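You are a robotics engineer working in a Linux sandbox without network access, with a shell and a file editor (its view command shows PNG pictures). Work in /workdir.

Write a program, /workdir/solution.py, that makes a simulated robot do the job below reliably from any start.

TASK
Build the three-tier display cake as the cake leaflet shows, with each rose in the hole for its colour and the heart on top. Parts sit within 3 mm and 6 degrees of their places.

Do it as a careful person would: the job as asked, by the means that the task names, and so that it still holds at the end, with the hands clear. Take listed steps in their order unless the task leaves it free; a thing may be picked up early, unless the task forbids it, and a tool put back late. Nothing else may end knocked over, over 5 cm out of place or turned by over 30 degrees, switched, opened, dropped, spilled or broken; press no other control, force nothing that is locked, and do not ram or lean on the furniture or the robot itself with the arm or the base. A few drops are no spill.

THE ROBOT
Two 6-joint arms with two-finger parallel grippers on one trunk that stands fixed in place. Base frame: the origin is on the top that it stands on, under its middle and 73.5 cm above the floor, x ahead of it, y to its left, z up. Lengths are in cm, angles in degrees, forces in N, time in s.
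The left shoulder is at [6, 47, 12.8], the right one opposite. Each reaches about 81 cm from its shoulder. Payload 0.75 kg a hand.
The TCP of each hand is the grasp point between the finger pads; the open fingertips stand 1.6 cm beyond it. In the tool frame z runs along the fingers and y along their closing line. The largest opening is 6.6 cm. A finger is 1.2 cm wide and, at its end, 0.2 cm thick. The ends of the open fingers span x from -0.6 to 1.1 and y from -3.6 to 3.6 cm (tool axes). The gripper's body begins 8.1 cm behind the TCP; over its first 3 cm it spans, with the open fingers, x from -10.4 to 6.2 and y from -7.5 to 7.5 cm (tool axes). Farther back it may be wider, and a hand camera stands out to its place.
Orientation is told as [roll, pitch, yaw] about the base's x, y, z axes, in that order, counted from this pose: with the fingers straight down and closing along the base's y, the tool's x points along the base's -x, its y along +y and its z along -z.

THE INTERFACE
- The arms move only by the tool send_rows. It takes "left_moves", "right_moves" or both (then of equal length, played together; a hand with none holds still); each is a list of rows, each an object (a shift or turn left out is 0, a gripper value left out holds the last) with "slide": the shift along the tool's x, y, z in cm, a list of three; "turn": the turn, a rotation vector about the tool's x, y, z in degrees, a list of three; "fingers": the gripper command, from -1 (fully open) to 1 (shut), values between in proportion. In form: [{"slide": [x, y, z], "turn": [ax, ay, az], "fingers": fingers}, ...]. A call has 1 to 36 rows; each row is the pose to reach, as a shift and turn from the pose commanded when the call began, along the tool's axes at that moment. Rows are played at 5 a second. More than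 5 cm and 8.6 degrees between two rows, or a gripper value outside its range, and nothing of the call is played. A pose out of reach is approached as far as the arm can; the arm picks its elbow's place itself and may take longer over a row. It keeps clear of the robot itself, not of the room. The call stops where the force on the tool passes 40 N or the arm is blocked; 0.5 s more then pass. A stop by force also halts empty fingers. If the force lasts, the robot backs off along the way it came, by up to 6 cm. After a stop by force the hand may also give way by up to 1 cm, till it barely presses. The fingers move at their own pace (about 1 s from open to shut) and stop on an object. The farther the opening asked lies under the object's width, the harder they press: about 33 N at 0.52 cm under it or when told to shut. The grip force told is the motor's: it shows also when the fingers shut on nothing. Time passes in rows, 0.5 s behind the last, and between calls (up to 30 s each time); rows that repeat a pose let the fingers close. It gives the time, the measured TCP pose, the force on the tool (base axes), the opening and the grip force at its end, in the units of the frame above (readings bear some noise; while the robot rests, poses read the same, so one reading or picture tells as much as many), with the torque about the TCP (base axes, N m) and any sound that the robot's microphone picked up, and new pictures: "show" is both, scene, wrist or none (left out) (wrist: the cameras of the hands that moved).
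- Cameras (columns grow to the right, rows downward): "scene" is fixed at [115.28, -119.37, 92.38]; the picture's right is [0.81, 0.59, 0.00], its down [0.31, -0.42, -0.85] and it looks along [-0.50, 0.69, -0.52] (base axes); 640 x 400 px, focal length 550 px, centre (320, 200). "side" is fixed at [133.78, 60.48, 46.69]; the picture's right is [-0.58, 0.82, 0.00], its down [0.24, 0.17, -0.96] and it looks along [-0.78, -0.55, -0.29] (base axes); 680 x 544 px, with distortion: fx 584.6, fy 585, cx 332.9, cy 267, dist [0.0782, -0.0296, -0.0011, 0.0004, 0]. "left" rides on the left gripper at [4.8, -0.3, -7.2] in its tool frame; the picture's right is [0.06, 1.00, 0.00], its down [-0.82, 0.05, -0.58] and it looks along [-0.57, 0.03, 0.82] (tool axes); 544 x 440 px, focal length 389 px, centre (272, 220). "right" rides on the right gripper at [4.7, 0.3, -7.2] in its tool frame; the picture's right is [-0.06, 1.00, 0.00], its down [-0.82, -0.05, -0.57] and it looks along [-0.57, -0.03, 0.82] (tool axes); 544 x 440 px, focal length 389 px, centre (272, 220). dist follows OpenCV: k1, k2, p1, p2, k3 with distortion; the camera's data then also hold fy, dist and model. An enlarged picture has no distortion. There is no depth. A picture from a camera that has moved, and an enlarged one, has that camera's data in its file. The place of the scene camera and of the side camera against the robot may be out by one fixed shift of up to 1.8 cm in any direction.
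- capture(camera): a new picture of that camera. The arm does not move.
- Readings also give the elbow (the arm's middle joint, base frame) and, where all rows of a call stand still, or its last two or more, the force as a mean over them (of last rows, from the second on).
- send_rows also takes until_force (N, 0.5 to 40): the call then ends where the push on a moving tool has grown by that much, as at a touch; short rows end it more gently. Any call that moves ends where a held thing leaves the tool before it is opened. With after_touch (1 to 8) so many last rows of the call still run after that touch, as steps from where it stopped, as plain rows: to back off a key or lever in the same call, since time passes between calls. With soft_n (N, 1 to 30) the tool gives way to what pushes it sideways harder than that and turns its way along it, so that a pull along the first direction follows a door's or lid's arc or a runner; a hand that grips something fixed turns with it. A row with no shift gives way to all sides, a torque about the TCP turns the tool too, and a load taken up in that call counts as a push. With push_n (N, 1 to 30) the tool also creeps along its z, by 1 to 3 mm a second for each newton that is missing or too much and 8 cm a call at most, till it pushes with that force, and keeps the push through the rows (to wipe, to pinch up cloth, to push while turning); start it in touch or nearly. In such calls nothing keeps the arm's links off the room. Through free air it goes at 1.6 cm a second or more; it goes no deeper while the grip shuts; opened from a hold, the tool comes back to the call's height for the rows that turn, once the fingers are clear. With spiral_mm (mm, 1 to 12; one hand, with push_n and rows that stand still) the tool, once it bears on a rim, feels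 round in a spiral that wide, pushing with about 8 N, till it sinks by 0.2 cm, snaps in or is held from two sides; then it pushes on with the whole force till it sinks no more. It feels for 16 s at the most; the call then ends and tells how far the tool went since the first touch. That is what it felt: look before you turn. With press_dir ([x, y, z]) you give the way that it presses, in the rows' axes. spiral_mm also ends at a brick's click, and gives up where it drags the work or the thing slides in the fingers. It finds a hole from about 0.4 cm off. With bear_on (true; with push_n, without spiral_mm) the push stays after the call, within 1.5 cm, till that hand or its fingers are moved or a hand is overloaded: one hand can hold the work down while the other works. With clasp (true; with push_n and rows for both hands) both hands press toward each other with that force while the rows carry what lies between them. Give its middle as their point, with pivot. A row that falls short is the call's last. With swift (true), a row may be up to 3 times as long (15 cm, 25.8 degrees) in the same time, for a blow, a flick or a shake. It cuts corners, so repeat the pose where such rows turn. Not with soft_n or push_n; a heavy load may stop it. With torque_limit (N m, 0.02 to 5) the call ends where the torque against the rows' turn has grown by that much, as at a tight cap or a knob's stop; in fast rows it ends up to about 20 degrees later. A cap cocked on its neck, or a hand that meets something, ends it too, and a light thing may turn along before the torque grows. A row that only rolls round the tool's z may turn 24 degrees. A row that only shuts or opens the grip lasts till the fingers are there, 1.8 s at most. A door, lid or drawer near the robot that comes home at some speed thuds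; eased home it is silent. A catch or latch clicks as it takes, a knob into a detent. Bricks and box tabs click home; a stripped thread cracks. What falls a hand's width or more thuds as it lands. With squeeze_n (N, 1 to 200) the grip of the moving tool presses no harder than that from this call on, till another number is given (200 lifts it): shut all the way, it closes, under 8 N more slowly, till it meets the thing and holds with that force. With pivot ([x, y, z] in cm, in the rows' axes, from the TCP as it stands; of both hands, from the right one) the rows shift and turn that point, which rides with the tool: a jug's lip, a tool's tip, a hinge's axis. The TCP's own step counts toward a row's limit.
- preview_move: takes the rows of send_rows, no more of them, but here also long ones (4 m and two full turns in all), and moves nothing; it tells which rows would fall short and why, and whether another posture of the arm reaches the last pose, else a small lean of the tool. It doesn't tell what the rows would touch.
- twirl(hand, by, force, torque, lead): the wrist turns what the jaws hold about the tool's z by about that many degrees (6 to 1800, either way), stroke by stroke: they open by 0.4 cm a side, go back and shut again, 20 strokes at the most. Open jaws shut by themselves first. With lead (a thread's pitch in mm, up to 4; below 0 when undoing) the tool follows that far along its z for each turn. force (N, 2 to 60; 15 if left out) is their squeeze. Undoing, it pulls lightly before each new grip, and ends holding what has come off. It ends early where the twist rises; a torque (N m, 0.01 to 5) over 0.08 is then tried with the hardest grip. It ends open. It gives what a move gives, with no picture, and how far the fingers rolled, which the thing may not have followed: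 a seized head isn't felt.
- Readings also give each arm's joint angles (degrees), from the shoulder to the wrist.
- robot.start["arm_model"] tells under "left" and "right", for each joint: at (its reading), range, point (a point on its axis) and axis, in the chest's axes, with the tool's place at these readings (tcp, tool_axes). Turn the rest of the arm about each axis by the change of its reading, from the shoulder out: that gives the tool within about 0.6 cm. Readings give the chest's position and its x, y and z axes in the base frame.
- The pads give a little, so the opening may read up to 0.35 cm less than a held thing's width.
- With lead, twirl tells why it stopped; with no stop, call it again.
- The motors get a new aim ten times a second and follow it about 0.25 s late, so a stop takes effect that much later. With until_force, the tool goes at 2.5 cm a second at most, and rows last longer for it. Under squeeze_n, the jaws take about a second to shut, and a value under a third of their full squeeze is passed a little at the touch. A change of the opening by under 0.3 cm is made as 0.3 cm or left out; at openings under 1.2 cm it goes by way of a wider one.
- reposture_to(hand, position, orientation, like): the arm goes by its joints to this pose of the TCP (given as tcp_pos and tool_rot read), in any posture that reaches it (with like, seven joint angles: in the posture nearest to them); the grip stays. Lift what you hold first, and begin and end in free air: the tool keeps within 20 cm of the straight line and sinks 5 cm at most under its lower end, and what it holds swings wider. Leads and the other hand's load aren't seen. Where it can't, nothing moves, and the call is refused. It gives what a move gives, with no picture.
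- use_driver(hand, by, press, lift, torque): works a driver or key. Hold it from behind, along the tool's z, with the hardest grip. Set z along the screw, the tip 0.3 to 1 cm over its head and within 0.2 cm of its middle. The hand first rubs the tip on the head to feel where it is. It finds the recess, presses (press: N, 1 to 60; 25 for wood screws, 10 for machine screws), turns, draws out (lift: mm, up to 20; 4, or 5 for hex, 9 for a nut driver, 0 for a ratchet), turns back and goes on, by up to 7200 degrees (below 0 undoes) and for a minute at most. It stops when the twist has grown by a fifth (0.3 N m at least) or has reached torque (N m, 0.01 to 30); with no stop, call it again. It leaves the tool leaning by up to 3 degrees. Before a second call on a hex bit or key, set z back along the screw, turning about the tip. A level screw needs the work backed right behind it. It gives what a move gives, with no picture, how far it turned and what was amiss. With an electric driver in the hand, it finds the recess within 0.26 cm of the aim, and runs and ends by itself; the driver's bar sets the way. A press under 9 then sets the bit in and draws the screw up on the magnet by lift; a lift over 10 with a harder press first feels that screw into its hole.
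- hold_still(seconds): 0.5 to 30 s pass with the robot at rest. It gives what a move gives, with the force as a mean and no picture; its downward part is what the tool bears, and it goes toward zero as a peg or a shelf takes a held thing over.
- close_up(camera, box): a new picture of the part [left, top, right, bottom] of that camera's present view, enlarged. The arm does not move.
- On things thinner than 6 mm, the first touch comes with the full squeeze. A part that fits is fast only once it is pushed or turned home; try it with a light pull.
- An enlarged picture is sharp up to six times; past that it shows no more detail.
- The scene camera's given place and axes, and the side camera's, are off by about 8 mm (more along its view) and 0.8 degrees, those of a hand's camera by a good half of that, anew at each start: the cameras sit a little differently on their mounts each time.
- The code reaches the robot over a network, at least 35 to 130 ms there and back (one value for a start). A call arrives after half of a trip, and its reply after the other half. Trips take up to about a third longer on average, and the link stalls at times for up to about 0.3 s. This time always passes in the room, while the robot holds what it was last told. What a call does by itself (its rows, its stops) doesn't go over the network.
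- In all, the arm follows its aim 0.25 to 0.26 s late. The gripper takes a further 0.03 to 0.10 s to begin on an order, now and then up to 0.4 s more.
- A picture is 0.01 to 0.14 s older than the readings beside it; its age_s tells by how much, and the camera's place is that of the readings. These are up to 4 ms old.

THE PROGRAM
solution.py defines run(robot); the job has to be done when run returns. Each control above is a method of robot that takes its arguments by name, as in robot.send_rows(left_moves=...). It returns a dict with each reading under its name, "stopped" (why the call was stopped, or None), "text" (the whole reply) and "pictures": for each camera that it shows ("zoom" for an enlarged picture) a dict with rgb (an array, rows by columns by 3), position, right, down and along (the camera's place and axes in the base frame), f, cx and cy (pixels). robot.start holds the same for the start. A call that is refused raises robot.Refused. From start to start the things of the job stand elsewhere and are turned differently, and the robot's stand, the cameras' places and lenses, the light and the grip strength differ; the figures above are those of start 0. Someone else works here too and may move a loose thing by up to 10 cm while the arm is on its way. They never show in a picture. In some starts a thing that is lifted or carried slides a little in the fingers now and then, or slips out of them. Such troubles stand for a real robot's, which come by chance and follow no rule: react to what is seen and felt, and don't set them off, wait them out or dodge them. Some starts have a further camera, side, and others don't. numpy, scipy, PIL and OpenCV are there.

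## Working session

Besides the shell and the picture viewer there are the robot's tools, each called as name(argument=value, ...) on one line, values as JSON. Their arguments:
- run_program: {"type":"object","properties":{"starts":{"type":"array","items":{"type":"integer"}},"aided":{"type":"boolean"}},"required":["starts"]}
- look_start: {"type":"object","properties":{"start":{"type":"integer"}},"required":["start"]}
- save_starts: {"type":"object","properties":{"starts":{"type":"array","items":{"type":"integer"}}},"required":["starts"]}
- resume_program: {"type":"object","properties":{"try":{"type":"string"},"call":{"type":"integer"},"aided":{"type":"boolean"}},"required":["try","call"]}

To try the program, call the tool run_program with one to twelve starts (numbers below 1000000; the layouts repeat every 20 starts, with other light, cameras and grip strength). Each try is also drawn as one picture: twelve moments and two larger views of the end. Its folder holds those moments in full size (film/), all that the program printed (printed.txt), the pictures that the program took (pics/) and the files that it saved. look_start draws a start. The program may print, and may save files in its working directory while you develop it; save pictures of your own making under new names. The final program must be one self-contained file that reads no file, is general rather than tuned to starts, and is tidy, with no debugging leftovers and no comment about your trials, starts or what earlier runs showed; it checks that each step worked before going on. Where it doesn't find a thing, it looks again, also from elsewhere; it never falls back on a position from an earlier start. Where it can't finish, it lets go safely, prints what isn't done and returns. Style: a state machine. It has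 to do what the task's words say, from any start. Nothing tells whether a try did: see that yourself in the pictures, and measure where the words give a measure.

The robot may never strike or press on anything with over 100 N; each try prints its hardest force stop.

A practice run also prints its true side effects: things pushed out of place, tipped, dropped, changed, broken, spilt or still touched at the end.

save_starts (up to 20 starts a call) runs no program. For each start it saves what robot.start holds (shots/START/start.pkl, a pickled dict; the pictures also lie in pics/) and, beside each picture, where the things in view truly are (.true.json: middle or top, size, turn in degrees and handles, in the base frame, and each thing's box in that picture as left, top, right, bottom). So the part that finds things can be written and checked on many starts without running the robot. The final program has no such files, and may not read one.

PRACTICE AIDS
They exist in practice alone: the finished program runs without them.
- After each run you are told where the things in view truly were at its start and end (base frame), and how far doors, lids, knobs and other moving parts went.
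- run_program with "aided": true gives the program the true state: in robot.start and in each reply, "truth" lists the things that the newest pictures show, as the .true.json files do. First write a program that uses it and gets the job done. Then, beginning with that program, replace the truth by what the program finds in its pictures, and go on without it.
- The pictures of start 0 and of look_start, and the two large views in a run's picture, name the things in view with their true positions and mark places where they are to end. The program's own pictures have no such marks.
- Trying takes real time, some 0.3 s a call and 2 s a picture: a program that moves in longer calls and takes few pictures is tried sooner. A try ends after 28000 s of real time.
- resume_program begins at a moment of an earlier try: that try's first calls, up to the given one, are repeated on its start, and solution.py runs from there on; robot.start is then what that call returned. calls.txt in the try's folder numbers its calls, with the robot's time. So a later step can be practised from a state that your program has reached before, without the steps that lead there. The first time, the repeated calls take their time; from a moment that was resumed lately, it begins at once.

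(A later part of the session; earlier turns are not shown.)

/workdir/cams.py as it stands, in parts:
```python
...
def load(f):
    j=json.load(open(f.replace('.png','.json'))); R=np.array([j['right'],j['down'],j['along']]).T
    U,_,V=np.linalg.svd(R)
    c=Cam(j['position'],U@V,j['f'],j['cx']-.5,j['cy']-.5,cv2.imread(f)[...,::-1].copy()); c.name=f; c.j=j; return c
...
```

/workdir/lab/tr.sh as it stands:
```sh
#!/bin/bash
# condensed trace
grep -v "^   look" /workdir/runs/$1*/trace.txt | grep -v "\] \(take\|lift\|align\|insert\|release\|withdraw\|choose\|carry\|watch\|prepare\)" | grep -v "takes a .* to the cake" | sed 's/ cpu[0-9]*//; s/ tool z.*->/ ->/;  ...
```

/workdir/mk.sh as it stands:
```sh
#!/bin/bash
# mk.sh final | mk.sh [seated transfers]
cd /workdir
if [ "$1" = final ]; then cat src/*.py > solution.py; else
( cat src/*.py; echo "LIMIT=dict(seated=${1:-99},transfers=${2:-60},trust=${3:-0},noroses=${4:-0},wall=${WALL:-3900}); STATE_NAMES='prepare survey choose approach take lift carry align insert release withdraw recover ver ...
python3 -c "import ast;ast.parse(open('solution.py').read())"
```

```bash
cd /workdir && WALL=4800 ./mk.sh 99 30 0 0 && tail -3 solution.py | cut -c1-100
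```

```text
    save(); sys.stdout.close(); sys.stdout=out
    import resource
    print('seated',sum(bool(x.seat) for x in b.scene.bodies),'visits',{k:b.visits[k] for k in('surve
```

run_program(starts=[222,221,223,225,226,227,228,239], aided=true)

```text
start 222: the program ran to its end; ended at 1129 s after 806 calls; force stops 0; side effects: none; picture: runs/023_start222/film.png
truly, at the start (base frame, cm): bottom tier middle [53.5, 2.1, 4.1], turned 96.0 degrees; pillar middle [50.9, -27.3, 4.5], turned -156.0 degrees; pillar middle [36.9, -21.6, 4.5], turned 95.0 degrees; pillar middle [60.0, -33.4, 4.5], turned 9.0 degrees; pillar middle [36.5, -27.4, 4.5], turned -94.0 degrees; pillar middle [66.8, -19.0, 4.5], turned 37.0 degrees; red rose middle [69.2, -25.2, 1.7], turned 165.0 degrees; red rose middle [51.2, -22.0, 3.0], turned 118.0 degrees; middle tier middle [43.5, 22.5, 4.9], turned 90.0 degrees; red rose middle [69.5, 27.7, 1.8], turned -133.0 degrees; pink rose middle [68.0, -1.0, 3.0], turned 73.0 degrees; pink rose middle [43.8, -22.9, 2.6], turned -142.0 degrees; pillar middle [39.1, -36.1, 3.3], turned -5.0 degrees; pink rose middle [53.3, 21.0, 3.0], turned 63.0 degrees; yellow rose middle [56.9, -29.8, 2.3], turned 89.0 degrees; yellow rose middle [51.8, -13.3, 3.0], turned -114.0 degrees
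truly, at the end (base frame, cm): bottom tier middle [53.5, 2.1, 4.1], turned 96.0 degrees; pillar middle [56.3, -1.7, 8.5], turned -141.0 degrees; pillar middle [50.7, 1.7, 17.6], turned 114.0 degrees; pillar middle [55.3, -0.4, 17.6], turned 122.0 degrees; pillar middle [49.0, 1.6, 8.5], turned -59.0 degrees; pillar middle [55.4, 6.3, 8.5], turned 89.0 degrees; red rose middle [46.0, 1.3, 7.2], turned 157.0 degrees; red rose middle [57.9, -4.1, 7.2], turned -173.0 degrees; middle tier middle [53.6, 2.0, 14.7], turned -144.0 degrees; red rose middle [56.7, 9.0, 7.2], turned 142.0 degrees; pink rose middle [50.4, -4.8, 7.2], turned 102.0 degrees; pink rose middle [49.1, 8.2, 7.2], turned -113.0 degrees; pillar middle [54.8, 4.6, 17.6], turned 87.0 degrees; pink rose middle [61.1, 2.8, 7.2], turned 157.0 degrees; yellow rose middle [58.0, 2.5, 16.3], turned 68.0 degrees; yellow rose middle [51.8, -2.0, 16.3], turned -100.0 degrees
seated 18 visits {'survey': 2, 'approach': 21, 'recover': 0} calls 806 cpu 181 MB 378

start 221: the program ran to its end; ended at 1111 s after 791 calls; force stops 0; side effects: none; picture: runs/023_start221/film.png
truly, at the start (base frame, cm): bottom tier middle [42.5, -2.5, 4.1], turned 90.0 degrees; pillar middle [52.9, -17.3, 4.5], turned 60.0 degrees; pillar middle [62.7, -16.3, 4.5], turned 25.0 degrees; pillar middle [28.5, -26.5, 1.4], turned 91.0 degrees; pillar middle [30.3, -31.1, 3.3], turned -85.0 degrees; pillar middle [41.2, -20.2, 4.5], turned 64.0 degrees; red rose middle [62.3, -50.4, 1.1], turned -16.0 degrees; red rose middle [55.9, -10.5, 3.0], turned -107.0 degrees; middle tier middle [38.5, 17.5, 4.9], turned 90.0 degrees; red rose middle [49.3, 11.6, 3.0], turned -99.0 degrees; pink rose middle [63.8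, -21.3, 3.0], turned 47.0 degrees; pink rose middle [63.6, -7.0, 3.0], turned 115.0 degrees; pillar middle [60.5, -36.3, 4.5], turned 42.0 degrees; pink rose middle [57.4, 28.8, 3.0], turned -10.0 degrees; yellow rose middle [56.6, 5.1, 3.0], turned 12.0 degrees; yellow rose middle [64.5, -11.5, 1.8], turned -172.0 degrees
truly, at the end (base frame, cm): bottom tier middle [42.6, -2.4, 4.1], turned 90.0 degrees; pillar middle [38.0, -2.4, 8.5], turned 83.0 degrees; pillar middle [44.9, 1.6, 8.5], turned 69.0 degrees; pillar middle [44.2, -4.9, 17.6], turned 24.0 degrees; pillar middle [44.1, 0.1, 17.6], turned -102.0 degrees; pillar middle [44.9, -6.4, 8.5], turned 73.0 degrees; red rose middle [46.4, -9.0, 7.2], turned -35.0 degrees; red rose middle [35.0, -2.5, 7.2], turned -126.0 degrees; middle tier middle [42.7, -2.4, 14.7], turned -30.0 degrees; red rose middle [46.3, 4.1, 7.2], turned -95.0 degrees; pink rose middle [50.2, -2.4, 7.2], turned 177.0 degrees; pink rose middle [38.8, -9.0, 7.2], turned 141.0 degrees; pillar middle [39.8, -2.5, 17.6], turned 124.0 degrees; pink rose middle [38.8, 4.1, 7.2], turned 55.0 degrees; yellow rose middle [40.4, 1.3, 16.3], turned 7.0 degrees; yellow rose middle [40.5, -6.2, 16.3], turned -166.0 degrees
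seated 18 visits {'survey': 2, 'approach': 22, 'recover': 0} calls 791 cpu 188 MB 386

start 223: the program ran to its end; ended at 1360 s after 1009 calls; force stops 0; side effects: none; picture: runs/023_start223/film.png
truly, at the start (base frame, cm): bottom tier middle [57.4, 0.5, 4.1], turned 90.0 degrees; pillar middle [66.8, -17.3, 4.5], turned -137.0 degrees; pillar middle [62.5, -13.8, 4.5], turned -35.0 degrees; pillar middle [39.3, 5.6, 4.5], turned -114.0 degrees; pillar middle [36.6, -31.1, 4.5], turned 62.0 degrees; pillar middle [38.9, -1.8, 4.5], turned -20.0 degrees; red rose middle [47.3, -36.1, 1.8], turned 152.0 degrees; red rose middle [54.9, -15.7, 3.0], turned 86.0 degrees; middle tier middle [43.5, 22.5, 4.9], turned 90.0 degrees; red rose middle [43.7, 8.9, 3.0], turned 134.0 degrees; pink rose middle [64.7, -29.1, 3.0], turned -63.0 degrees; pink rose middle [57.0, -40.2, 1.0], turned 82.0 degrees; pillar middle [31.8, -35.4, 1.0], turned -89.0 degrees; pink rose middle [62.6, 41.5, 1.8], turned -13.0 degrees; yellow rose middle [69.5, -24.9, 1.8], turned 73.0 degrees; yellow rose middle [39.6, -36.1, 1.8], turned 95.0 degrees
truly, at the end (base frame, cm): bottom tier middle [57.4, 0.5, 4.1], turned 90.0 degrees; pillar middle [59.7, -3.5, 8.5], turned -119.0 degrees; pillar middle [52.8, 0.5, 8.5], turned -28.0 degrees; pillar middle [59.7, 4.5, 8.5], turned -54.0 degrees; pillar middle [54.5, 0.5, 17.6], turned 122.0 degrees; pillar middle [58.8, 3.0, 17.6], turned 17.0 degrees; red rose middle [61.2, -6.1, 7.2], turned 150.0 degrees; red rose middle [49.8, 0.5, 7.2], turned 89.0 degrees; middle tier middle [57.3, 0.5, 14.7], turned 90.0 degrees; red rose middle [61.3, 7.0, 7.2], turned 104.0 degrees; pink rose middle [65.1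, 0.4, 7.2], turned -97.0 degrees; pink rose middle [53.6, -6.1, 7.2], turned 70.0 degrees; pillar middle [58.8, -2.1, 17.6], turned 150.0 degrees; pink rose middle [53.6, 7.1, 7.2], turned -29.0 degrees; yellow rose middle [55.1, 4.3, 16.3], turned -1.0 degrees; yellow rose middle [55.1, -3.3, 16.3], turned 95.0 degrees
seated 18 visits {'survey': 2, 'approach': 24, 'recover': 0} calls 1009 cpu 249 MB 360

start 225: the program ran to its end; ended at 1120 s after 826 calls; force stops 0; side effects: none; picture: runs/023_start225/film.png
truly, at the start (base frame, cm): bottom tier middle [42.5, -2.5, 4.1], turned 90.0 degrees; pillar middle [62.8, -35.9, 4.5], turned 164.0 degrees; pillar middle [41.3, -39.7, 4.5], turned -15.0 degrees; pillar middle [63.7, -16.6, 4.5], turned -125.0 degrees; pillar middle [38.2, -17.5, 4.5], turned -33.0 degrees; pillar middle [61.4, -12.2, 4.5], turned 149.0 degrees; red rose middle [45.5, -19.7, 3.0], turned 84.0 degrees; red rose middle [51.4, -28.6, 2.3], turned -114.0 degrees; middle tier middle [38.4, 29.4, 4.9], turned 91.0 degrees; red rose middle [62.9, 31.3, 3.0], turned 60.0 degrees; pink rose middle [33.3, -18.5, 3.0], turned 121.0 degrees; pink rose middle [64.2, -23.4, 1.7], turned -149.0 degrees; pillar middle [51.4, -16.4, 4.5], turned 139.0 degrees; pink rose middle [56.1, 10.8, 3.0], turned 158.0 degrees; yellow rose middle [37.1, -41.2, 1.8], turned 101.0 degrees; yellow rose middle [30.4, -27.8, 1.8], turned 43.0 degrees
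truly, at the end (base frame, cm): bottom tier middle [42.5, -2.5, 4.1], turned 90.0 degrees; pillar middle [39.7, -2.5, 17.6], turned -118.0 degrees; pillar middle [44.0, -5.1, 17.6], turned 110.0 degrees; pillar middle [44.1, 0.0, 17.6], turned -59.0 degrees; pillar middle [44.9, 1.5, 8.5], turned -28.0 degrees; pillar middle [44.8, -6.5, 8.5], turned 147.0 degrees; red rose middle [34.9, -2.5, 7.2], turned 48.0 degrees; red rose middle [46.3, -9.1, 7.2], turned 66.0 degrees; middle tier middle [42.6, -2.5, 14.7], turned 90.0 degrees; red rose middle [46.3, 4.0, 7.2], turned 24.0 degrees; pink rose middle [38.7, -9.1, 7.2], turned 104.0 degrees; pink rose middle [38.7, 4.0, 7.2], turned -95.0 degrees; pillar middle [37.9, -2.5, 8.5], turned 129.0 degrees; pink rose middle [50.1, -2.5, 7.2], turned -142.0 degrees; yellow rose middle [40.4, -6.4, 16.3], turned 132.0 degrees; yellow rose middle [47.1, -2.6, 16.3], turned 108.0 degrees
seated 18 visits {'survey': 2, 'approach': 20, 'recover': 1} calls 826 cpu 181 MB 413

start 226: the program ran to its end; ended at 942 s after 691 calls; force stops 0; side effects: none; picture: runs/023_start226/film.png
truly, at the start (base frame, cm): bottom tier middle [42.5, -2.5, 4.1], turned 90.0 degrees; pillar middle [40.3, -39.7, 4.5], turned -98.0 degrees; pillar middle [45.7, -38.4, 4.5], turned -129.0 degrees; pillar middle [36.0, -24.0, 4.7], turned -27.0 degrees; pillar middle [31.4, -39.4, 4.5], turned 166.0 degrees; pillar middle [32.3, -34.7, 4.5], turned -160.0 degrees; red rose middle [63.2, -14.3, 3.0], turned 55.0 degrees; red rose middle [45.5, -24.3, 2.3], turned -86.0 degrees; middle tier middle [38.5, 17.5, 4.9], turned 90.0 degrees; red rose middle [54.6, 13.6, 3.0], turned 134.0 degrees; pink rose middle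 [30.5, -28.9, 1.8], turned -98.0 degrees; pink rose middle [41.8, -30.0, 3.4], turned 133.0 degrees; pillar middle [58.3, 0.8, 4.5], turned 24.0 degrees; pink rose middle [61.1, 7.5, 3.0], turned -80.0 degrees; yellow rose middle [39.2, -18.5, 3.0], turned 37.0 degrees; yellow rose middle [42.1, -24.1, 3.4], turned -95.0 degrees
truly, at the end (base frame, cm): bottom tier middle [42.5, -2.5, 4.1], turned 90.0 degrees; pillar middle [39.6, -2.6, 17.6], turned -3.0 degrees; pillar middle [44.8, -6.5, 8.5], turned -110.0 degrees; pillar middle [37.9, -2.5, 8.5], turned 77.0 degrees; pillar middle [44.8, 1.4, 8.5], turned 171.0 degrees; pillar middle [43.9, -5.2, 17.6], turned -26.0 degrees; red rose middle [34.9, -2.5, 7.2], turned 111.0 degrees; red rose middle [46.3, -9.1, 7.2], turned -101.0 degrees; middle tier middle [42.5, -2.6, 14.7], turned 90.0 degrees; red rose middle [46.3, 4.0, 7.2], turned 110.0 degrees; pink rose middle [50.1, -2.5, 7.2], turned 11.0 degrees; pink rose middle [38.7, -9.1, 7.2], turned 155.0 degrees; pillar middle [43.9, -0.1, 17.6], turned 0.0 degrees; pink rose middle [38.7, 4.1, 7.2], turned -113.0 degrees; yellow rose middle [40.3, -6.3, 16.3], turned 27.0 degrees; yellow rose middle [46.9, -2.6, 16.3], turned -97.0 degrees
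seated 18 visits {'survey': 1, 'approach': 19, 'recover': 0} calls 691 cpu 174 MB 406

start 227: the program ran to its end; ended at 992 s after 707 calls; force stops 0; side effects: none; picture: runs/023_start227/film.png
truly, at the start (base frame, cm): bottom tier middle [42.9, -2.2, 4.1], turned 90.0 degrees; pillar middle [59.1, -8.1, 4.5], turned -129.0 degrees; pillar middle [63.8, -36.0, 4.5], turned -123.0 degrees; pillar middle [53.2, -19.5, 4.5], turned 162.0 degrees; pillar middle [33.6, -21.0, 4.5], turned -74.0 degrees; pillar middle [47.7, -38.2, 4.5], turned 64.0 degrees; red rose middle [30.4, -37.9, 1.8], turned 159.0 degrees; red rose middle [62.0, -41.0, 1.8], turned -73.0 degrees; middle tier middle [38.9, 17.8, 4.9], turned 90.0 degrees; red rose middle [63.7, 31.3, 3.0], turned 30.0 degrees; pink rose middle [52.7, -37.3, 3.0], turned 58.0 degrees; pink rose middle [63.3, -1.1, 3.0], turned 162.0 degrees; pillar middle [58.2, -18.4, 4.5], turned 60.0 degrees; pink rose middle [56.2, -0.2, 3.0], turned 1.0 degrees; yellow rose middle [42.4, -29.6, 3.5], turned -168.0 degrees; yellow rose middle [63.8, -23.8, 3.0], turned -130.0 degrees
truly, at the end (base frame, cm): bottom tier middle [42.9, -2.2, 4.1], turned 90.0 degrees; pillar middle [45.2, 1.8, 8.5], turned -115.0 degrees; pillar middle [44.3, -4.8, 17.6], turned -24.0 degrees; pillar middle [38.3, -2.2, 8.5], turned -101.0 degrees; pillar middle [40.0, -2.3, 17.6], turned -61.0 degrees; pillar middle [44.4, 0.2, 17.6], turned 166.0 degrees; red rose middle [35.3, -2.2, 7.2], turned 125.0 degrees; red rose middle [46.7, -8.8, 7.2], turned -23.0 degrees; middle tier middle [42.9, -2.3, 14.7], turned -30.0 degrees; red rose middle [46.7, 4.3, 7.2], turned 4.0 degrees; pink rose middle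 [39.1, -8.7, 7.2], turned -173.0 degrees; pink rose middle [50.5, -2.2, 7.2], turned -145.0 degrees; pillar middle [45.2, -6.2, 8.5], turned 84.0 degrees; pink rose middle [39.1, 4.4, 7.2], turned -39.0 degrees; yellow rose middle [47.4, -2.3, 16.3], turned 8.0 degrees; yellow rose middle [40.7, -6.1, 16.3], turned -84.0 degrees
seated 18 visits {'survey': 2, 'approach': 19, 'recover': 0} calls 707 cpu 183 MB 406

start 228: the program ran to its end; ended at 1014 s after 745 calls; force stops 0; side effects: none; picture: runs/023_start228/film.png
truly, at the start (base frame, cm): bottom tier middle [47.4, -5.1, 4.1], turned 32.0 degrees; pillar middle [60.1, -40.1, 4.5], turned 121.0 degrees; pillar middle [63.2, -22.3, 4.5], turned -167.0 degrees; pillar middle [40.4, -22.8, 4.0], turned -73.0 degrees; pillar middle [31.6, -24.1, 4.5], turned 18.0 degrees; pillar middle [53.1, -22.8, 4.5], turned 117.0 degrees; red rose middle [49.7, -41.1, 1.8], turned 10.0 degrees; red rose middle [42.9, -40.2, 3.0], turned -164.0 degrees; middle tier middle [38.5, 17.5, 4.9], turned 90.0 degrees; red rose middle [45.1, 27.8, 3.0], turned 145.0 degrees; pink rose middle [57.5, -25.5, 3.0], turned 164.0 degrees; pink rose middle [30.1, -28.7, 1.8], turned 164.0 degrees; pillar middle [36.3, -39.6, 4.5], turned -63.0 degrees; pink rose middle [53.4, 34.0, 3.0], turned 109.0 degrees; yellow rose middle [60.3, -31.8, 3.0], turned -96.0 degrees; yellow rose middle [64.8, -13.3, 1.8], turned -86.0 degrees
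truly, at the end (base frame, cm): bottom tier middle [47.4, -5.1, 4.1], turned 32.0 degrees; pillar middle [46.0, -2.6, 17.6], turned 171.0 degrees; pillar middle [45.0, -1.2, 8.5], turned -129.0 degrees; pillar middle [45.3, -9.2, 8.5], turned -56.0 degrees; pillar middle [46.1, -7.7, 17.6], turned 10.0 degrees; pillar middle [52.0, -5.0, 8.5], turned 128.0 degrees; red rose middle [43.9, -11.8, 7.2], turned 67.0 degrees; red rose middle [55.1, -4.8, 7.2], turned -49.0 degrees; middle tier middle [47.4, -5.1, 14.7], turned 31.0 degrees; red rose middle [43.3, 1.3, 7.2], turned 153.0 degrees; pink rose middle [51.5, -11.5, 7.2], turned -122.0 degrees; pink rose middle [39.8, -5.5, 7.2], turned 144.0 degrees; pillar middle [50.4, -5.1, 17.6], turned 41.0 degrees; pink rose middle [51.0, 1.6, 7.2], turned 126.0 degrees; yellow rose middle [43.0, -5.2, 16.3], turned -123.0 degrees; yellow rose middle [49.7, -8.9, 16.3], turned -68.0 degrees
seated 18 visits {'survey': 1, 'approach': 19, 'recover': 0} calls 745 cpu 161 MB 402

start 239: the program ran to its end; ended at 1076 s after 805 calls; force stops 0; side effects: none; picture: runs/023_start239/film.png
truly, at the start (base frame, cm): bottom tier middle [42.5, -2.5, 4.1], turned 90.0 degrees; pillar middle [35.9, -19.3, 4.5], turned -149.0 degrees; pillar middle [50.3, -28.4, 4.5], turned -64.0 degrees; pillar middle [58.5, -17.5, 4.5], turned -57.0 degrees; pillar middle [49.2, -19.9, 4.5], turned -102.0 degrees; pillar middle [43.6, -16.8, 4.5], turned -52.0 degrees; red rose middle [47.1, -43.0, 1.8], turned 0.0 degrees; red rose middle [32.7, -37.7, 3.0], turned 42.0 degrees; middle tier middle [38.5, 17.5, 4.9], turned 90.0 degrees; red rose middle [60.2, 11.1, 3.0], turned 108.0 degrees; pink rose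 middle [62.1, -13.4, 3.0], turned 97.0 degrees; pink rose middle [45.9, -24.4, 3.0], turned -173.0 degrees; pillar middle [59.8, -23.8, 4.5], turned -49.0 degrees; pink rose middle [53.3, 15.6, 3.0], turned -118.0 degrees; yellow rose middle [59.7, -37.8, 3.0], turned -44.0 degrees; yellow rose middle [53.7, -39.6, 3.0], turned 1.0 degrees
truly, at the end (base frame, cm): bottom tier middle [42.5, -2.5, 4.1], turned 90.0 degrees; pillar middle [44.1, -5.0, 17.6], turned -143.0 degrees; pillar middle [39.7, -2.5, 17.6], turned -46.0 degrees; pillar middle [37.9, -2.5, 8.5], turned 3.0 degrees; pillar middle [44.8, 1.5, 8.5], turned -95.0 degrees; pillar middle [44.1, 0.0, 17.6], turned -74.0 degrees; red rose middle [46.3, -9.2, 7.2], turned -117.0 degrees; red rose middle [34.9, -2.5, 7.2], turned 95.0 degrees; middle tier middle [42.6, -2.5, 14.7], turned 90.0 degrees; red rose middle [46.3, 4.1, 7.2], turned 84.0 degrees; pink rose middle [38.7, -9.1, 7.2], turned 146.0 degrees; pink rose middle [50.1, -2.5, 7.2], turned -111.0 degrees; pillar middle [44.9, -6.5, 8.5], turned -7.0 degrees; pink rose middle [38.7, 4.1, 7.2], turned -155.0 degrees; yellow rose middle [40.5, -6.3, 16.3], turned -14.0 degrees; yellow rose middle [40.4, 1.3, 16.3], turned 74.0 degrees
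seated 18 visits {'survey': 1, 'approach': 20, 'recover': 0} calls 805 cpu 197 MB 406
```

```bash
cd /workdir/lab && cat > final_truth.py <<'E'
import pickle,sys,glob,numpy as np
for run in sys.argv[1:]:
    L=pickle.load(open(run+'/log.pkl','rb'))
    T=[d for d in L if d.get('truth') and d['pictures']]
    if run==sys.argv[1]: print(T[-1]['truth'][:4]); print([t for t in T[-1]['truth'] if 'rose' in str(t)][:2])
    print(run,[len(d['truth']) for d in T[-4:]])
E
python3 final_truth.py ../runs/023_start22[12]
```

```text
[{'name': 'bottom tier', 'centre': [42.6, -2.4, 4.1], 'size': [21.2, 21.2, 5.8], 'yaw': 90.0, 'tilt': 0, 'foot_top_z': [1.2, 7.0]}, {'name': 'pillar', 'centre': [38.0, -2.4, 8.5], 'size': [2.0, 2.0, 6.5], 'yaw': 83.0, 'tilt': 0, 'foot_top_z': [5.2, 11.7]}, {'name': 'pillar', 'centre': [44.9, 1.6, 8.5], 'size': [2.0, 2.0, 6.5], 'yaw': 69.0, 'tilt': 0, 'foot_top_z': [5.2, 11.7]}, {'name': 'pillar', 'centre': [44.2, -4.9, 17.6], 'size': [2.0, 2.0, 6.5], 'yaw': 24.0, 'tilt': 0, 'foot_top_z': [14.3, 20.8]}]
[{'name': 'red rose', 'centre': [46.4, -9.0, 7.2], 'size': [2.6, 2.6, 3.7], 'yaw': -35.0, 'tilt': 0, 'foot_top_z': [5.4, 9.1]}, {'name': 'red rose', 'centre': [35.0, -2.5, 7.2], 'size': [2.6, 2.6, 3.7], 'yaw': -126.0, 'tilt': 0, 'foot_top_z': [5.4, 9.1]}]
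../runs/023_start221 [16, 16, 16, 16]
../runs/023_start222 [16, 16, 16, 16]
```

View /workdir/runs/023_start222/film.png

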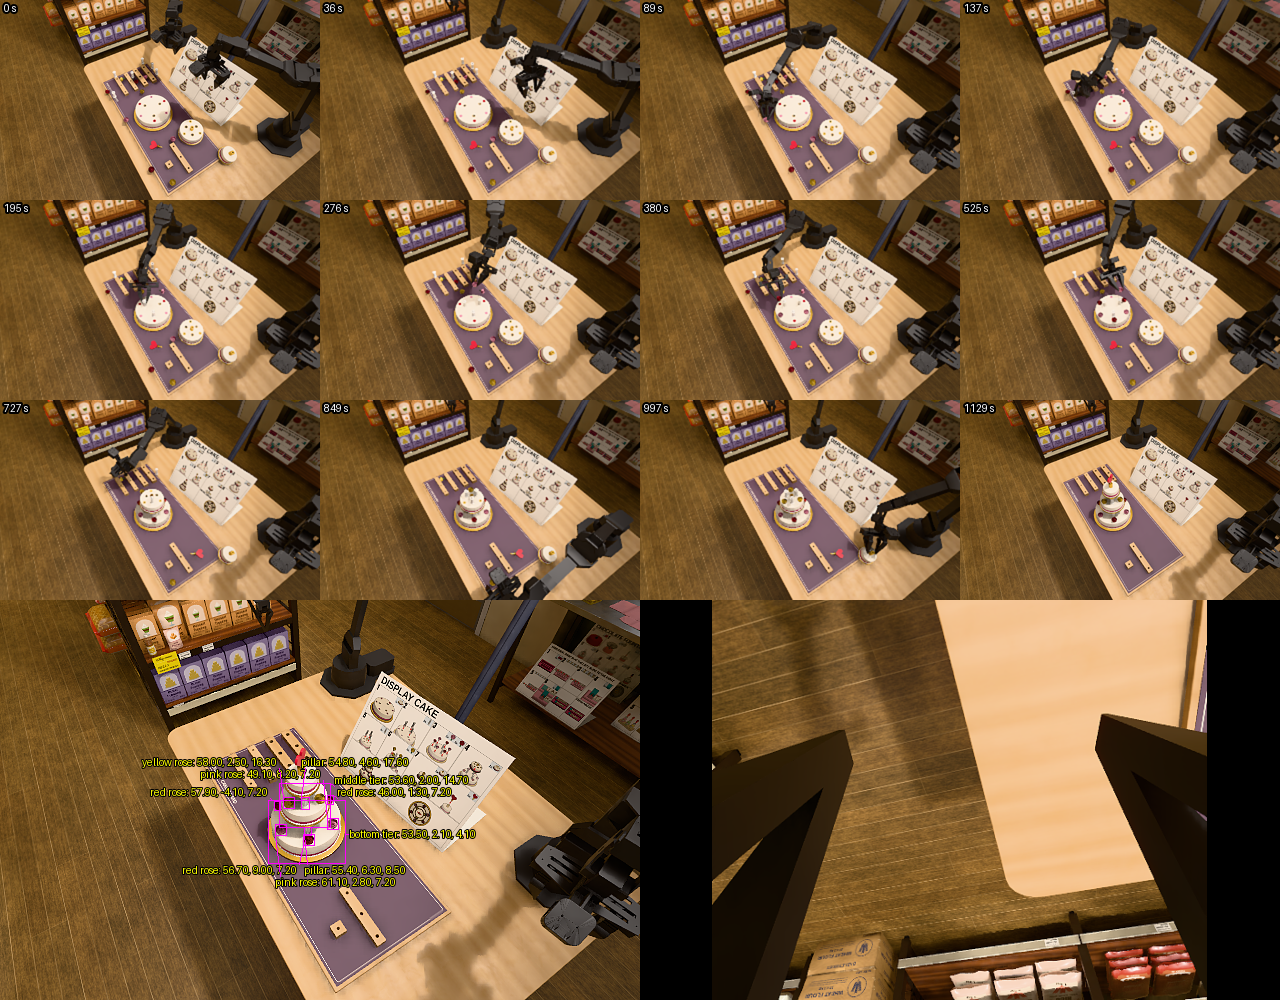

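```bash
cd /workdir/lab && cat > final_truth.py <<'E'
import pickle,sys,glob,numpy as np
def ring(r,a): return [r*np.array([np.cos(np.radians(a+k)),np.sin(np.radians(a+k))]) for k in(0,120,240)]
def judge(T):
    bot=[t for t in T if t['name']=='bottom tier'][0]; mid=[t for t in T if t['name']=='middle tier'][0]; c=np.array(bot['centre']); a=bot['yaw']-90
    m=np.array(mid['centre']); am=mid['yaw']-90; out={}
    for t in T:
        p=np.array(t['centre']); n=t['name']; up=p[2]>14
        if n=='bottom tier': continue
        r,ang,z={'pillar':(2.9,180,17.6) if up else (4.6,180,8.5),'red rose':(7.6,180,7.2),'pink rose':(7.6,0,7.2),'yellow rose':(4.4,0,16.3),'middle tier':(0,0,14.7)}[n]
        e=min(np.linalg.norm(np.r_[c[:2]+o,z]-p) for o in ring(r,a+ang)); e2=min(np.linalg.norm(np.r_[m[:2]+o,z]-p) for o in ring(r,am+ang)) if up and r else e
        out.setdefault(('U' if up and n=='pillar' else '')+n[:3],[]).append((e,e2,t.get('tilt',0)))
    return ' '.join('%s %.2f/%.2f t%d'%(k,*np.max(v,0)) for k,v in sorted(out.items()))+' yaw %d'%((am-a+60)%120-60)
if __name__=='__main__':
  for run in sys.argv[1:]:
    L=pickle.load(open(run+'/log.pkl','rb'))
    T=[d for d in L if len(d.get('truth') or [])==16 and d['pictures']][-1]
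    print(run[-12:],T['n'],L[-1]['n'],judge(T['truth']))
E
python3 final_truth.py ../runs/020_start1{49,56,57,58,60,64} ../runs/023*; for r in 222 221 223 225 226 227 228 239; do echo == $r; ./tr.sh 023_start$r 150; done 2>&1 | head -150
```

```text
020_start149 788 789 Upil 0.10/0.11 t0 mid 0.10/0.10 t0 pil 0.10/0.10 t0 pin 0.10/0.10 t0 red 0.08/0.08 t0 yel 0.20/0.08 t0 yaw 1
020_start156 785 786 Upil 0.10/0.10 t0 mid 0.00/0.00 t0 pil 0.02/0.02 t0 pin 0.08/0.08 t0 red 0.10/0.10 t0 yel 0.10/0.10 t0 yaw 0
020_start157 700 701 Upil 0.15/0.10 t0 mid 0.10/0.10 t0 pil 0.10/0.10 t0 pin 0.08/0.08 t0 red 0.08/0.08 t0 yel 0.14/0.15 t0 yaw 0
020_start158 874 875 Upil 0.10/0.11 t0 mid 0.10/0.10 t0 pil 0.10/0.10 t0 pin 0.10/0.10 t0 red 0.08/0.08 t0 yel 0.11/0.08 t0 yaw -1
020_start160 784 785 Upil 0.15/0.06 t0 mid 0.10/0.10 t0 pil 0.11/0.11 t0 pin 0.02/0.02 t0 red 0.13/0.13 t0 yel 0.14/0.07 t0 yaw 0
020_start164 760 761 Upil 0.15/0.05 t0 mid 0.10/0.10 t0 pil 0.02/0.02 t0 pin 0.02/0.02 t0 red 0.08/0.08 t0 yel 0.15/0.11 t0 yaw 0
023_start221 790 791 Upil 0.15/0.10 t0 mid 0.10/0.10 t0 pil 0.02/0.02 t0 pin 0.08/0.08 t0 red 0.13/0.13 t0 yel 0.11/0.15 t0 yaw 0
023_start222 805 806 Upil 0.19/0.05 t0 mid 0.14/0.14 t0 pil 0.12/0.12 t0 pin 0.10/0.10 t0 red 0.12/0.12 t0 yel 0.14/0.05 t0 yaw 0
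023_start223 1008 1009 Upil 0.10/0.10 t0 mid 0.10/0.10 t0 pil 0.02/0.02 t0 pin 0.14/0.14 t0 red 0.13/0.13 t0 yel 0.10/0.01 t0 yaw 0
023_start225 825 826 Upil 0.15/0.10 t0 mid 0.10/0.10 t0 pil 0.10/0.10 t0 pin 0.08/0.08 t0 red 0.08/0.08 t0 yel 0.22/0.14 t0 yaw 0
023_start226 690 691 Upil 0.20/0.10 t0 mid 0.10/0.10 t0 pil 0.08/0.08 t0 pin 0.02/0.02 t0 red 0.08/0.08 t0 yel 0.10/0.11 t0 yaw 0
023_start227 706 707 Upil 0.12/0.05 t0 mid 0.10/0.10 t0 pil 0.02/0.02 t0 pin 0.08/0.08 t0 red 0.08/0.08 t0 yel 0.14/0.10 t0 yaw 0
023_start228 744 745 Upil 0.14/0.12 t0 mid 0.00/0.00 t0 pil 0.07/0.07 t0 pin 0.13/0.13 t0 red 0.11/0.11 t0 yel 0.08/0.04 t0 yaw -1
023_start239 804 805 Upil 0.15/0.05 t0 mid 0.10/0.10 t0 pil 0.10/0.10 t0 pin 0.02/0.02 t0 red 0.12/0.12 t0 yel 0.20/0.10 t0 yaw 0
== 222

[17 t22] survey
The right arm takes a pink rose to a better spot.
[42 t75] approach pink [67.31 0.1 3. ] axis [0.02 0.03 1. ] -> [41.72 -8.96 2.29] safety 0.12 w 2.6
 MISSED 56 [-0.07 0.09 -0.98 -0.33 0.71 0.21] q [30.89 65.77 32.48 53.12 27.94 -8.72] err [ 0.04 1.12 -0.78 -0.44 0.4 0.55] extra [-0.05 -0.35 0.36 0.
[283 t401] approach red [ 68.55 -24. 1.69] axis [-0.43 -0.01 0.9 ] -> [45.26 2.49 5.33] safety 1.55 w 2.6
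 MISSED 293 [-0.09 -0.05 -0.8 -0.08 0.53 -0.02] q [ 10.48 57.11 36. 32.35 66.93 -60.42] err [-0.03 0.38 0.66 0.14 -0.41 -0.31] extra [-0.03 -0.57 0.62
The left arm takes a heart to a better spot.
[437 t606] approach heart [61. 20.1 1.84] axis [ 0.67 -0.73 -0.13] -> [49.43 32.12 2.27] safety 0.87 w 4.5
 MISSED 443 [-0.12 0.12 -0.93 0.28 0.81 0.09] q [ -23.98 54.4 39.3 -9.83 71.72 -155.32] err [ 0.07 0.69 0.32 -0.09 -0.16 0.01] extra [ 0.08 -0.13 0.2 
The yellow rose has to be found anew.
[635 t878] survey
The right arm takes a yellow rose to a better spot.
[642 t889] approach yellow [ 56.21 -28.69 2.32] axis [ 1. -0.04 0.04] -> [41.72 -8.96 2.29] safety 0.83 w 2.6
[797 t1110] verify
[805 t1124] finish
The cake is built.
== 221

[17 t22] survey
[286 t397] approach pink [60.67 31.04 2.96] axis [0.02 0.06 1. ] -> [42. 6.49 5.31] safety 1.90 w 2.6
 REFIT pink d 5.87 177 fit 0.01 -> 0.33 0.4 [289, 290]
[291 t409] approach pink [66.84 -4.62 3.03] axis [-0. -0.02 1. ] -> [42.07 -6.67 5.32] safety 1.90 w 2.6
The pink rose doesn't go in. OK
The left arm takes a pink rose to a better spot.
[335 t466] approach pink [64.51 35.47 3.18] axis [-0.17 -0.18 -0.97] -> [57.14 19.92 2.29] safety 1.20 w 2.6
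The left arm takes a pink rose to a better spot.
[341 t482] approach pink [64.26 35.28 3.13] axis [-0.01 0.01 -1. ] -> [57.14 19.92 2.29] safety 0.99 w 2.6
 REFIT pink d 0.96 128 fit 0.01 -> 0.69 0.5 [367, 368]
[369 t527] approach pink [59.18 20.07 2.36] axis [0.9 0.42 0.11] -> [41.98 6.48 5.31] safety 1.00 w 2.6
 MISSED 373 [-0.23 -0.28 -0.83 0.24 0.53 -0.05] q [-19.4 55.49 38.38 -27.27 87.13 -39.6 ] err [-0.35 0.5 0.62 0.02 -0.62 -0.07] extra [-0.03 0.18 -0.3
The right arm takes a pillar to a better spot.
[400 t569] approach pillar [ 31.74 -24.2 1.33] axis [-0.99 0. -0.16] -> [ 39.23 -27.67 1.4 ] safety 0.71 w 1.8
[438 t638] approach middle [41.76 19.8 4.79] axis [-0. 0. 1.] -> [45.8 -0.06 11. ] safety 2.00 w 1.7
The heart has to be found anew. OK
[474 t686] survey
[618 t881] approach yellow [59.84 7.42 2.96] axis [-0.01 -0.04 1. ] -> [43.63 3.75 14.39] safety 1.90 w 2.6
 MISSED 619 [ 0.55 0.24 0.91 -0.35 -0.91 0.41] q [-23.32 44.11 61.11 -54.61 56.95 84. ] err [ 0.41 -0.34 -0.94 0.22 0.18 -0.3 ] extra [ 0.07 -0.17 -0.
[649 t922] approach yellow [67.75 -9.29 1.78] axis [0.03 0.01 1. ] -> [43.7 -3.91 14.39] safety 1.90 w 2.6
 MISSED 663 [-0.08 -0.07 -0.85 -0.41 0.62 -0.14] q [ 37.68 46.54 60.15 -38.06 37.07 51.4 ] err [ 0.01 0.68 0.05 -0.02 0.09 0.15] extra [ 0.04 -0.11 -0
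 MISSED 664 [-0.09 -0.09 -0.87 -0.48 0.77 -0.2 ] q [ 37.68 46.54 60.1 -37.91 37.36 51.39] err [ 0.01 0.72 -0.05 0.16 0.29 -0.01] extra [ 0.04 0.28 -0.
[782 t1092] verify
[790 t1106] finish
The cake is built.
== 223

[17 t22] survey
The right arm takes a yellow rose to a better spot.
[40 t68] approach yellow [ 68.97 -24.74 1.82] axis [-0.08 -0.08 0.99] -> [ 48.5 -10.47 2.29] safety 0.59 w 2.6
The left arm takes a heart to a better spot.
[176 t247] approach heart [55.45 17. 1.85] axis [ 0.91 -0.39 -0.11] -> [49.42 37.23 2.27] safety 0.49 w 3.8
 MISSED 185 [-0.27 0.18 -0.87 0.65 0.84 -0.14] q [-36.05 59.87 27.84 12.85 90.41 -59.27] err [-0.02 -0.16 1.93 0.04 -0.72 0. ] extra [ 0.08 -0.39 1. -
[214 t306] approach pink [ 64.11 -28.99 3.02] axis [-0.01 -0.01 1. ] -> [64.33 0.58 5.36] safety 0.79 w 2.6
 MISSED 233 [-0.11 -0.15 -1.33 -0.58 0.55 -0.17] q [39.41 58.69 34.4 -0.78 33.01 0.6 ] err [ 0.02 0.14 1.83 -0.37 -1.18 0.33] extra [ 0.16 -0.3 0.97 -
 MISSED 234 [ 0.15 -0.03 0.82 0.19 -0.21 -0.33] q [39.38 58.87 30.54 -1.21 35.6 1.55] err [-0.02 0.18 -1.76 -0.43 1.29 0.55] extra [ 0.15 -0.29 0.32 -
 MISSED 242 [ 0.07 0.09 0.92 0.42 -0.46 0.15] q [39.29 59.4 29.47 0.08 36.23 0.04] err [-0.03 -0.08 -1.27 0.26 0.72 -0.27] extra [ 0.14 -0.26 0.36 -0.
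 MISSED 250 [ 0.1 0.2 0.81 0.6 -0.5 0.16] q [39.33 60.56 27.07 -0.27 42.57 -0.49] err [ 0.02 0.28 -1.71 0.28 0.66 -0.18] extra [ 0.12 -0.07 0.34 -0.04
The pink rose doesn't go in.
 MISSED 255 [-0.02 -0.31 -1.01 -0.67 0.96 -0.37] q [39.51 60.27 27.63 -2.51 39.48 0.79] err [-0.13 0.01 1.28 -0.21 -0.12 0.37] extra [ 0.03 -0.18 0.73
 MISSED 260 [ 0.1 0.07 1.16 0.38 -0.84 0.09] q [39.51 60.12 27.54 -1.73 37.92 -1.31] err [ 0.01 -0.28 -1.19 -0.12 0.57 -0.15] extra [ 0.03 -0.17 0.19 
 MISSED 263 [-0.11 0.01 -0.98 -0.01 0.58 0.05] q [39.52 60.37 30.37 -1.42 36.16 -1.31] err [-0.01 0.1 1.44 0.44 -1.08 -0.11] extra [ 0.03 -0.16 0.42 0
The right arm takes a yellow rose to a better spot.
[545 t711] approach yellow [ 46.84 -11.66 2.34] axis [-0.88 -0.47 0.08] -> [41.83 2.02 2.29] safety 0.59 w 2.6
The left arm takes a yellow rose to a better spot.
[577 t757] approach yellow [36.68 38.96 2.95] axis [ 0.01 -0.02 1. ] -> [41.32 9.69 2.29] safety 0.59 w 2.6
The left arm takes a yellow rose to a better spot.
[611 t806] approach yellow [42.96 10.78 2.45] axis [0.84 0.52 0.12] -> [41.32 9.69 2.29] safety 0.59 w 2.6
The left arm takes a yellow rose to a better spot.
[641 t837] approach yellow [42.81 10.82 2.38] axis [0.85 0.51 0.09] -> [41.32 9.69 2.29] safety 0.59 w 2.6
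[854 t1122] approach yellow [42.87 10.67 2.23] axis [0.86 0.51 0.06] -> [61.21 0.5 14.45] safety 0.35 w 2.6
The yellow rose does not sit in its place.
The yellow rose has to be found anew.
[886 t1189] survey
[1000 t1340] verify
[1008 t1355] finish
The cake is built.
== 225

[17 t23] survey
[214 t308] approach pink [ 65.46 -23. 1.65] axis [-0.44 -0.07 0.9 ] -> [39.91 4.45 5.33] safety 1.72 w 2.6
The pink rose doesn't go in. OK
[637 t883] approach top [66.66 22.5 4.16] axis [0.25 0.04 0.97] -> [43.77 -2.17 20.12] safety 2.00 w 1.7
 STOP 651 stopped in row 6 (left hand): the held thing left the tool; the commanded pose is now the measured one
In state carry: the left arm: stopped in row 6 (left hand): the held thing left the tool; the commanded pose is now the measured one
[651 t901] recover
The top tier has to be found anew.
[656 t903] survey
[662 t911] approach top [67.8 18.73 3.93] axis [ 0.23 -0.15 0.96] -> [43.74 -2.14 20.12] safety 2.00 w 1.7
 MISSED 699 [ 0.01 -0.16 0.86 -1.49 0.08 0.22] q [-38.02 45.81 23.06 -51.45 87.44 63.34] err [ 0.14 0.24 -1.4 -1.09 -0.17 -0.56] extra [ 0.03 0.07 -1.
The top tier doesn't go in.
[817 t1099] verify
[825 t1115] finish
The cake is built.
== 226

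[17 t22] survey
[180 t263] approach red [ 47.54 -24.09 2.34] axis [-1. -0.02 0.05] -> [48.35 -8.87 5.34] safety 0.79 w 2.6
The fingers stopped at 3.37 cm, not at about 2.6 cm.
The red rose does not sit in its place.
[224 t327] approach red [56.66 14.02 2.89] axis [-0.01 0.05 1. ] -> [48.36 4.31 5.34] safety 1.90 w 2.6
 REFIT yellow d 0.62 3 fit 0.08 -> 0.70 0.5 [228, 229] OK
[401 t556] approach pillar [60.42 0.97 4.53] axis [-0.01 0.02 1. ] -> [45.93 0.17 14.28] safety 1.98 w 1.8
 MISSED 414 [-0.12 0.09 -0.79 0.45 0.43 -0.26] q [-29.96 56.36 37.94 -47.27 57.22 65.35] err [ 0.02 0.34 0.6 -0.08 -0.06 0.5 ] extra [-0.04 -0.12 -0.0
 MISSED 415 [ 0.04 -0.06 0.89 -0.05 -0.48 -0.13] q [-30.01 56.19 35.6 -46.67 58.34 64.09] err [-0.05 -0.17 -1.31 0.6 0.81 -0.77] extra [-0.04 -0.12 -0
[682 t924] verify
[690 t937] finish
The cake is built.
== 227

[17 t22] survey
Not found: pillar
[45 t57] survey
[148 t208] approach pink [65.75 -0.54 3.04] axis [ 0.01 -0. 1. ] -> [52.94 -1.75 5.36] safety 1.41 w 2.6
 MISSED 161 [ 0.01 0.01 -0.83 -0.21 0.39 0. ] q [ 34.93 55.69 41.31 20.2 35.57 -24.6 ] err [-0.01 0.72 -0.02 0.2 -0.24 -0.17] extra [ 0.03 -0.26 0.11 
 MISSED 162 [ 0.01 -0.03 -0.84 -0.49 0.37 -0.06] q [ 34.95 55.69 41.24 19.92 35.79 -24.46] err [ 0.03 0.7 -0.07 -0.28 -0.08 0.14] extra [ 0.03 0.13 0.
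The left arm takes a heart to a better spot.
[495 t676] approach heart [60.24 30.83 1.89] axis [ 0.97 0.16 -0.18] -> [26.79 31.91 1.07] safety 0.81 w 3.8
[698 t970] verify
[706 t986] finish
The cake is built.
== 228

[17 t23] survey
[149 t209] approach red [ 44.06 -37.99 3.01] axis [-0.06 -0.03 1. ] -> [56.13 -2.58 5.36] safety 1.49 w 2.6
 MISSED 171 [ 0.4 0.3 0.67 0.42 -1.14 0.39] q [ 50.6 43.18 57.12 -38.98 53.4 68.01] err [-0.03 0.18 -1.11 -0.59 -0.28 -0.18] extra [ 0.22 -0.63 0.05 -
The red rose doesn't go in.
 MISSED 193 [ 0.16 -0.08 -0.85 -0.58 0.4 -0.38] q [ 53.28 43. 52.98 -36.04 64.34 64.09] err [-0.13 1.03 -0.4 -0.06 0.2 0.17] extra [ 0.13 -0.42 -0.03 
[196 t268] approach pink [54.49 36.25 2.98] axis [-0. -0.02 1. ] -> [52.03 3.83 5.35] safety 1.90 w 2.6
 MISSED 237 [ 0.05 0.33 -0.89 0.35 0.73 0.08] q [-27.55 47.97 50.82 -51.37 73.92 85.67] err [ 0.32 0.52 0.64 -0.12 -0.03 0.44] extra [-0.25 -0.17 -0.0
[589 t808] approach yellow [ 61.34 -29.59 2.97] axis [ 0.03 -0.01 1. ] -> [44.09 -3.03 14.43] safety 1.90 w 2.6
 MISSED 590 [-0.07 -0.41 0.74 0.16 -0.26 -0.14] q [ -5.62 36.55 76.99 55.55 68.79 -103.34] err [-0.51 -0.79 0.03 -0.05 0.64 0.19] extra [-0.21 -0.34 -
[627 t859] approach top [32.67 39.59 3.46] axis [0.01 0.05 1. ] -> [48.5 -2.89 20.09] safety 2.00 w 1.7
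[736 t995] verify
[744 t1009] finish
The cake is built.
== 239

[17 t22] survey
The right arm takes a red rose to a better spot.
[46 t80] approach red [ 49.1 -41.67 1.82] axis [ 0.01 -0. -1. ] -> [ 27.47 -36.98 1.09] safety 0.58 w 2.6
The left arm takes a heart to a better spot.
[72 t121] approach heart [62.72 5.82 1.92] axis [-0.84 -0.54 -0.09] -> [51.97 32.35 1.24] safety 0.51 w 3.8
 MISSED 83 [ 0.29 -0.14 0.78 -0.87 -0.77 -0.02] q [-45.33 63.03 29.88 26.54 58.95 -42.11] err [ 0.13 -0.31 -0.52 -0.04 -0.37 -0.02] extra [-0.05 0.13 
 MISSED 89 [-0.1 0.07 -0.9 0.58 0.55 -0.22] q [-45.35 62.29 26.15 24.56 63.81 -38.61] err [ 0.01 0.27 0.94 -0.01 -0.46 0.04] extra [-0.04 0.11 -0.48 -
[403 t558] approach pink [ 64.06 -12.1 3.06] axis [-0.02 0. 1. ] -> [40.68 -7.72 5.31] safety 1.90 w 2.6
The pink rose doesn't go in.
The pink rose doesn't go in. OK
[796 t1058] verify
[804 t1071] finish
```

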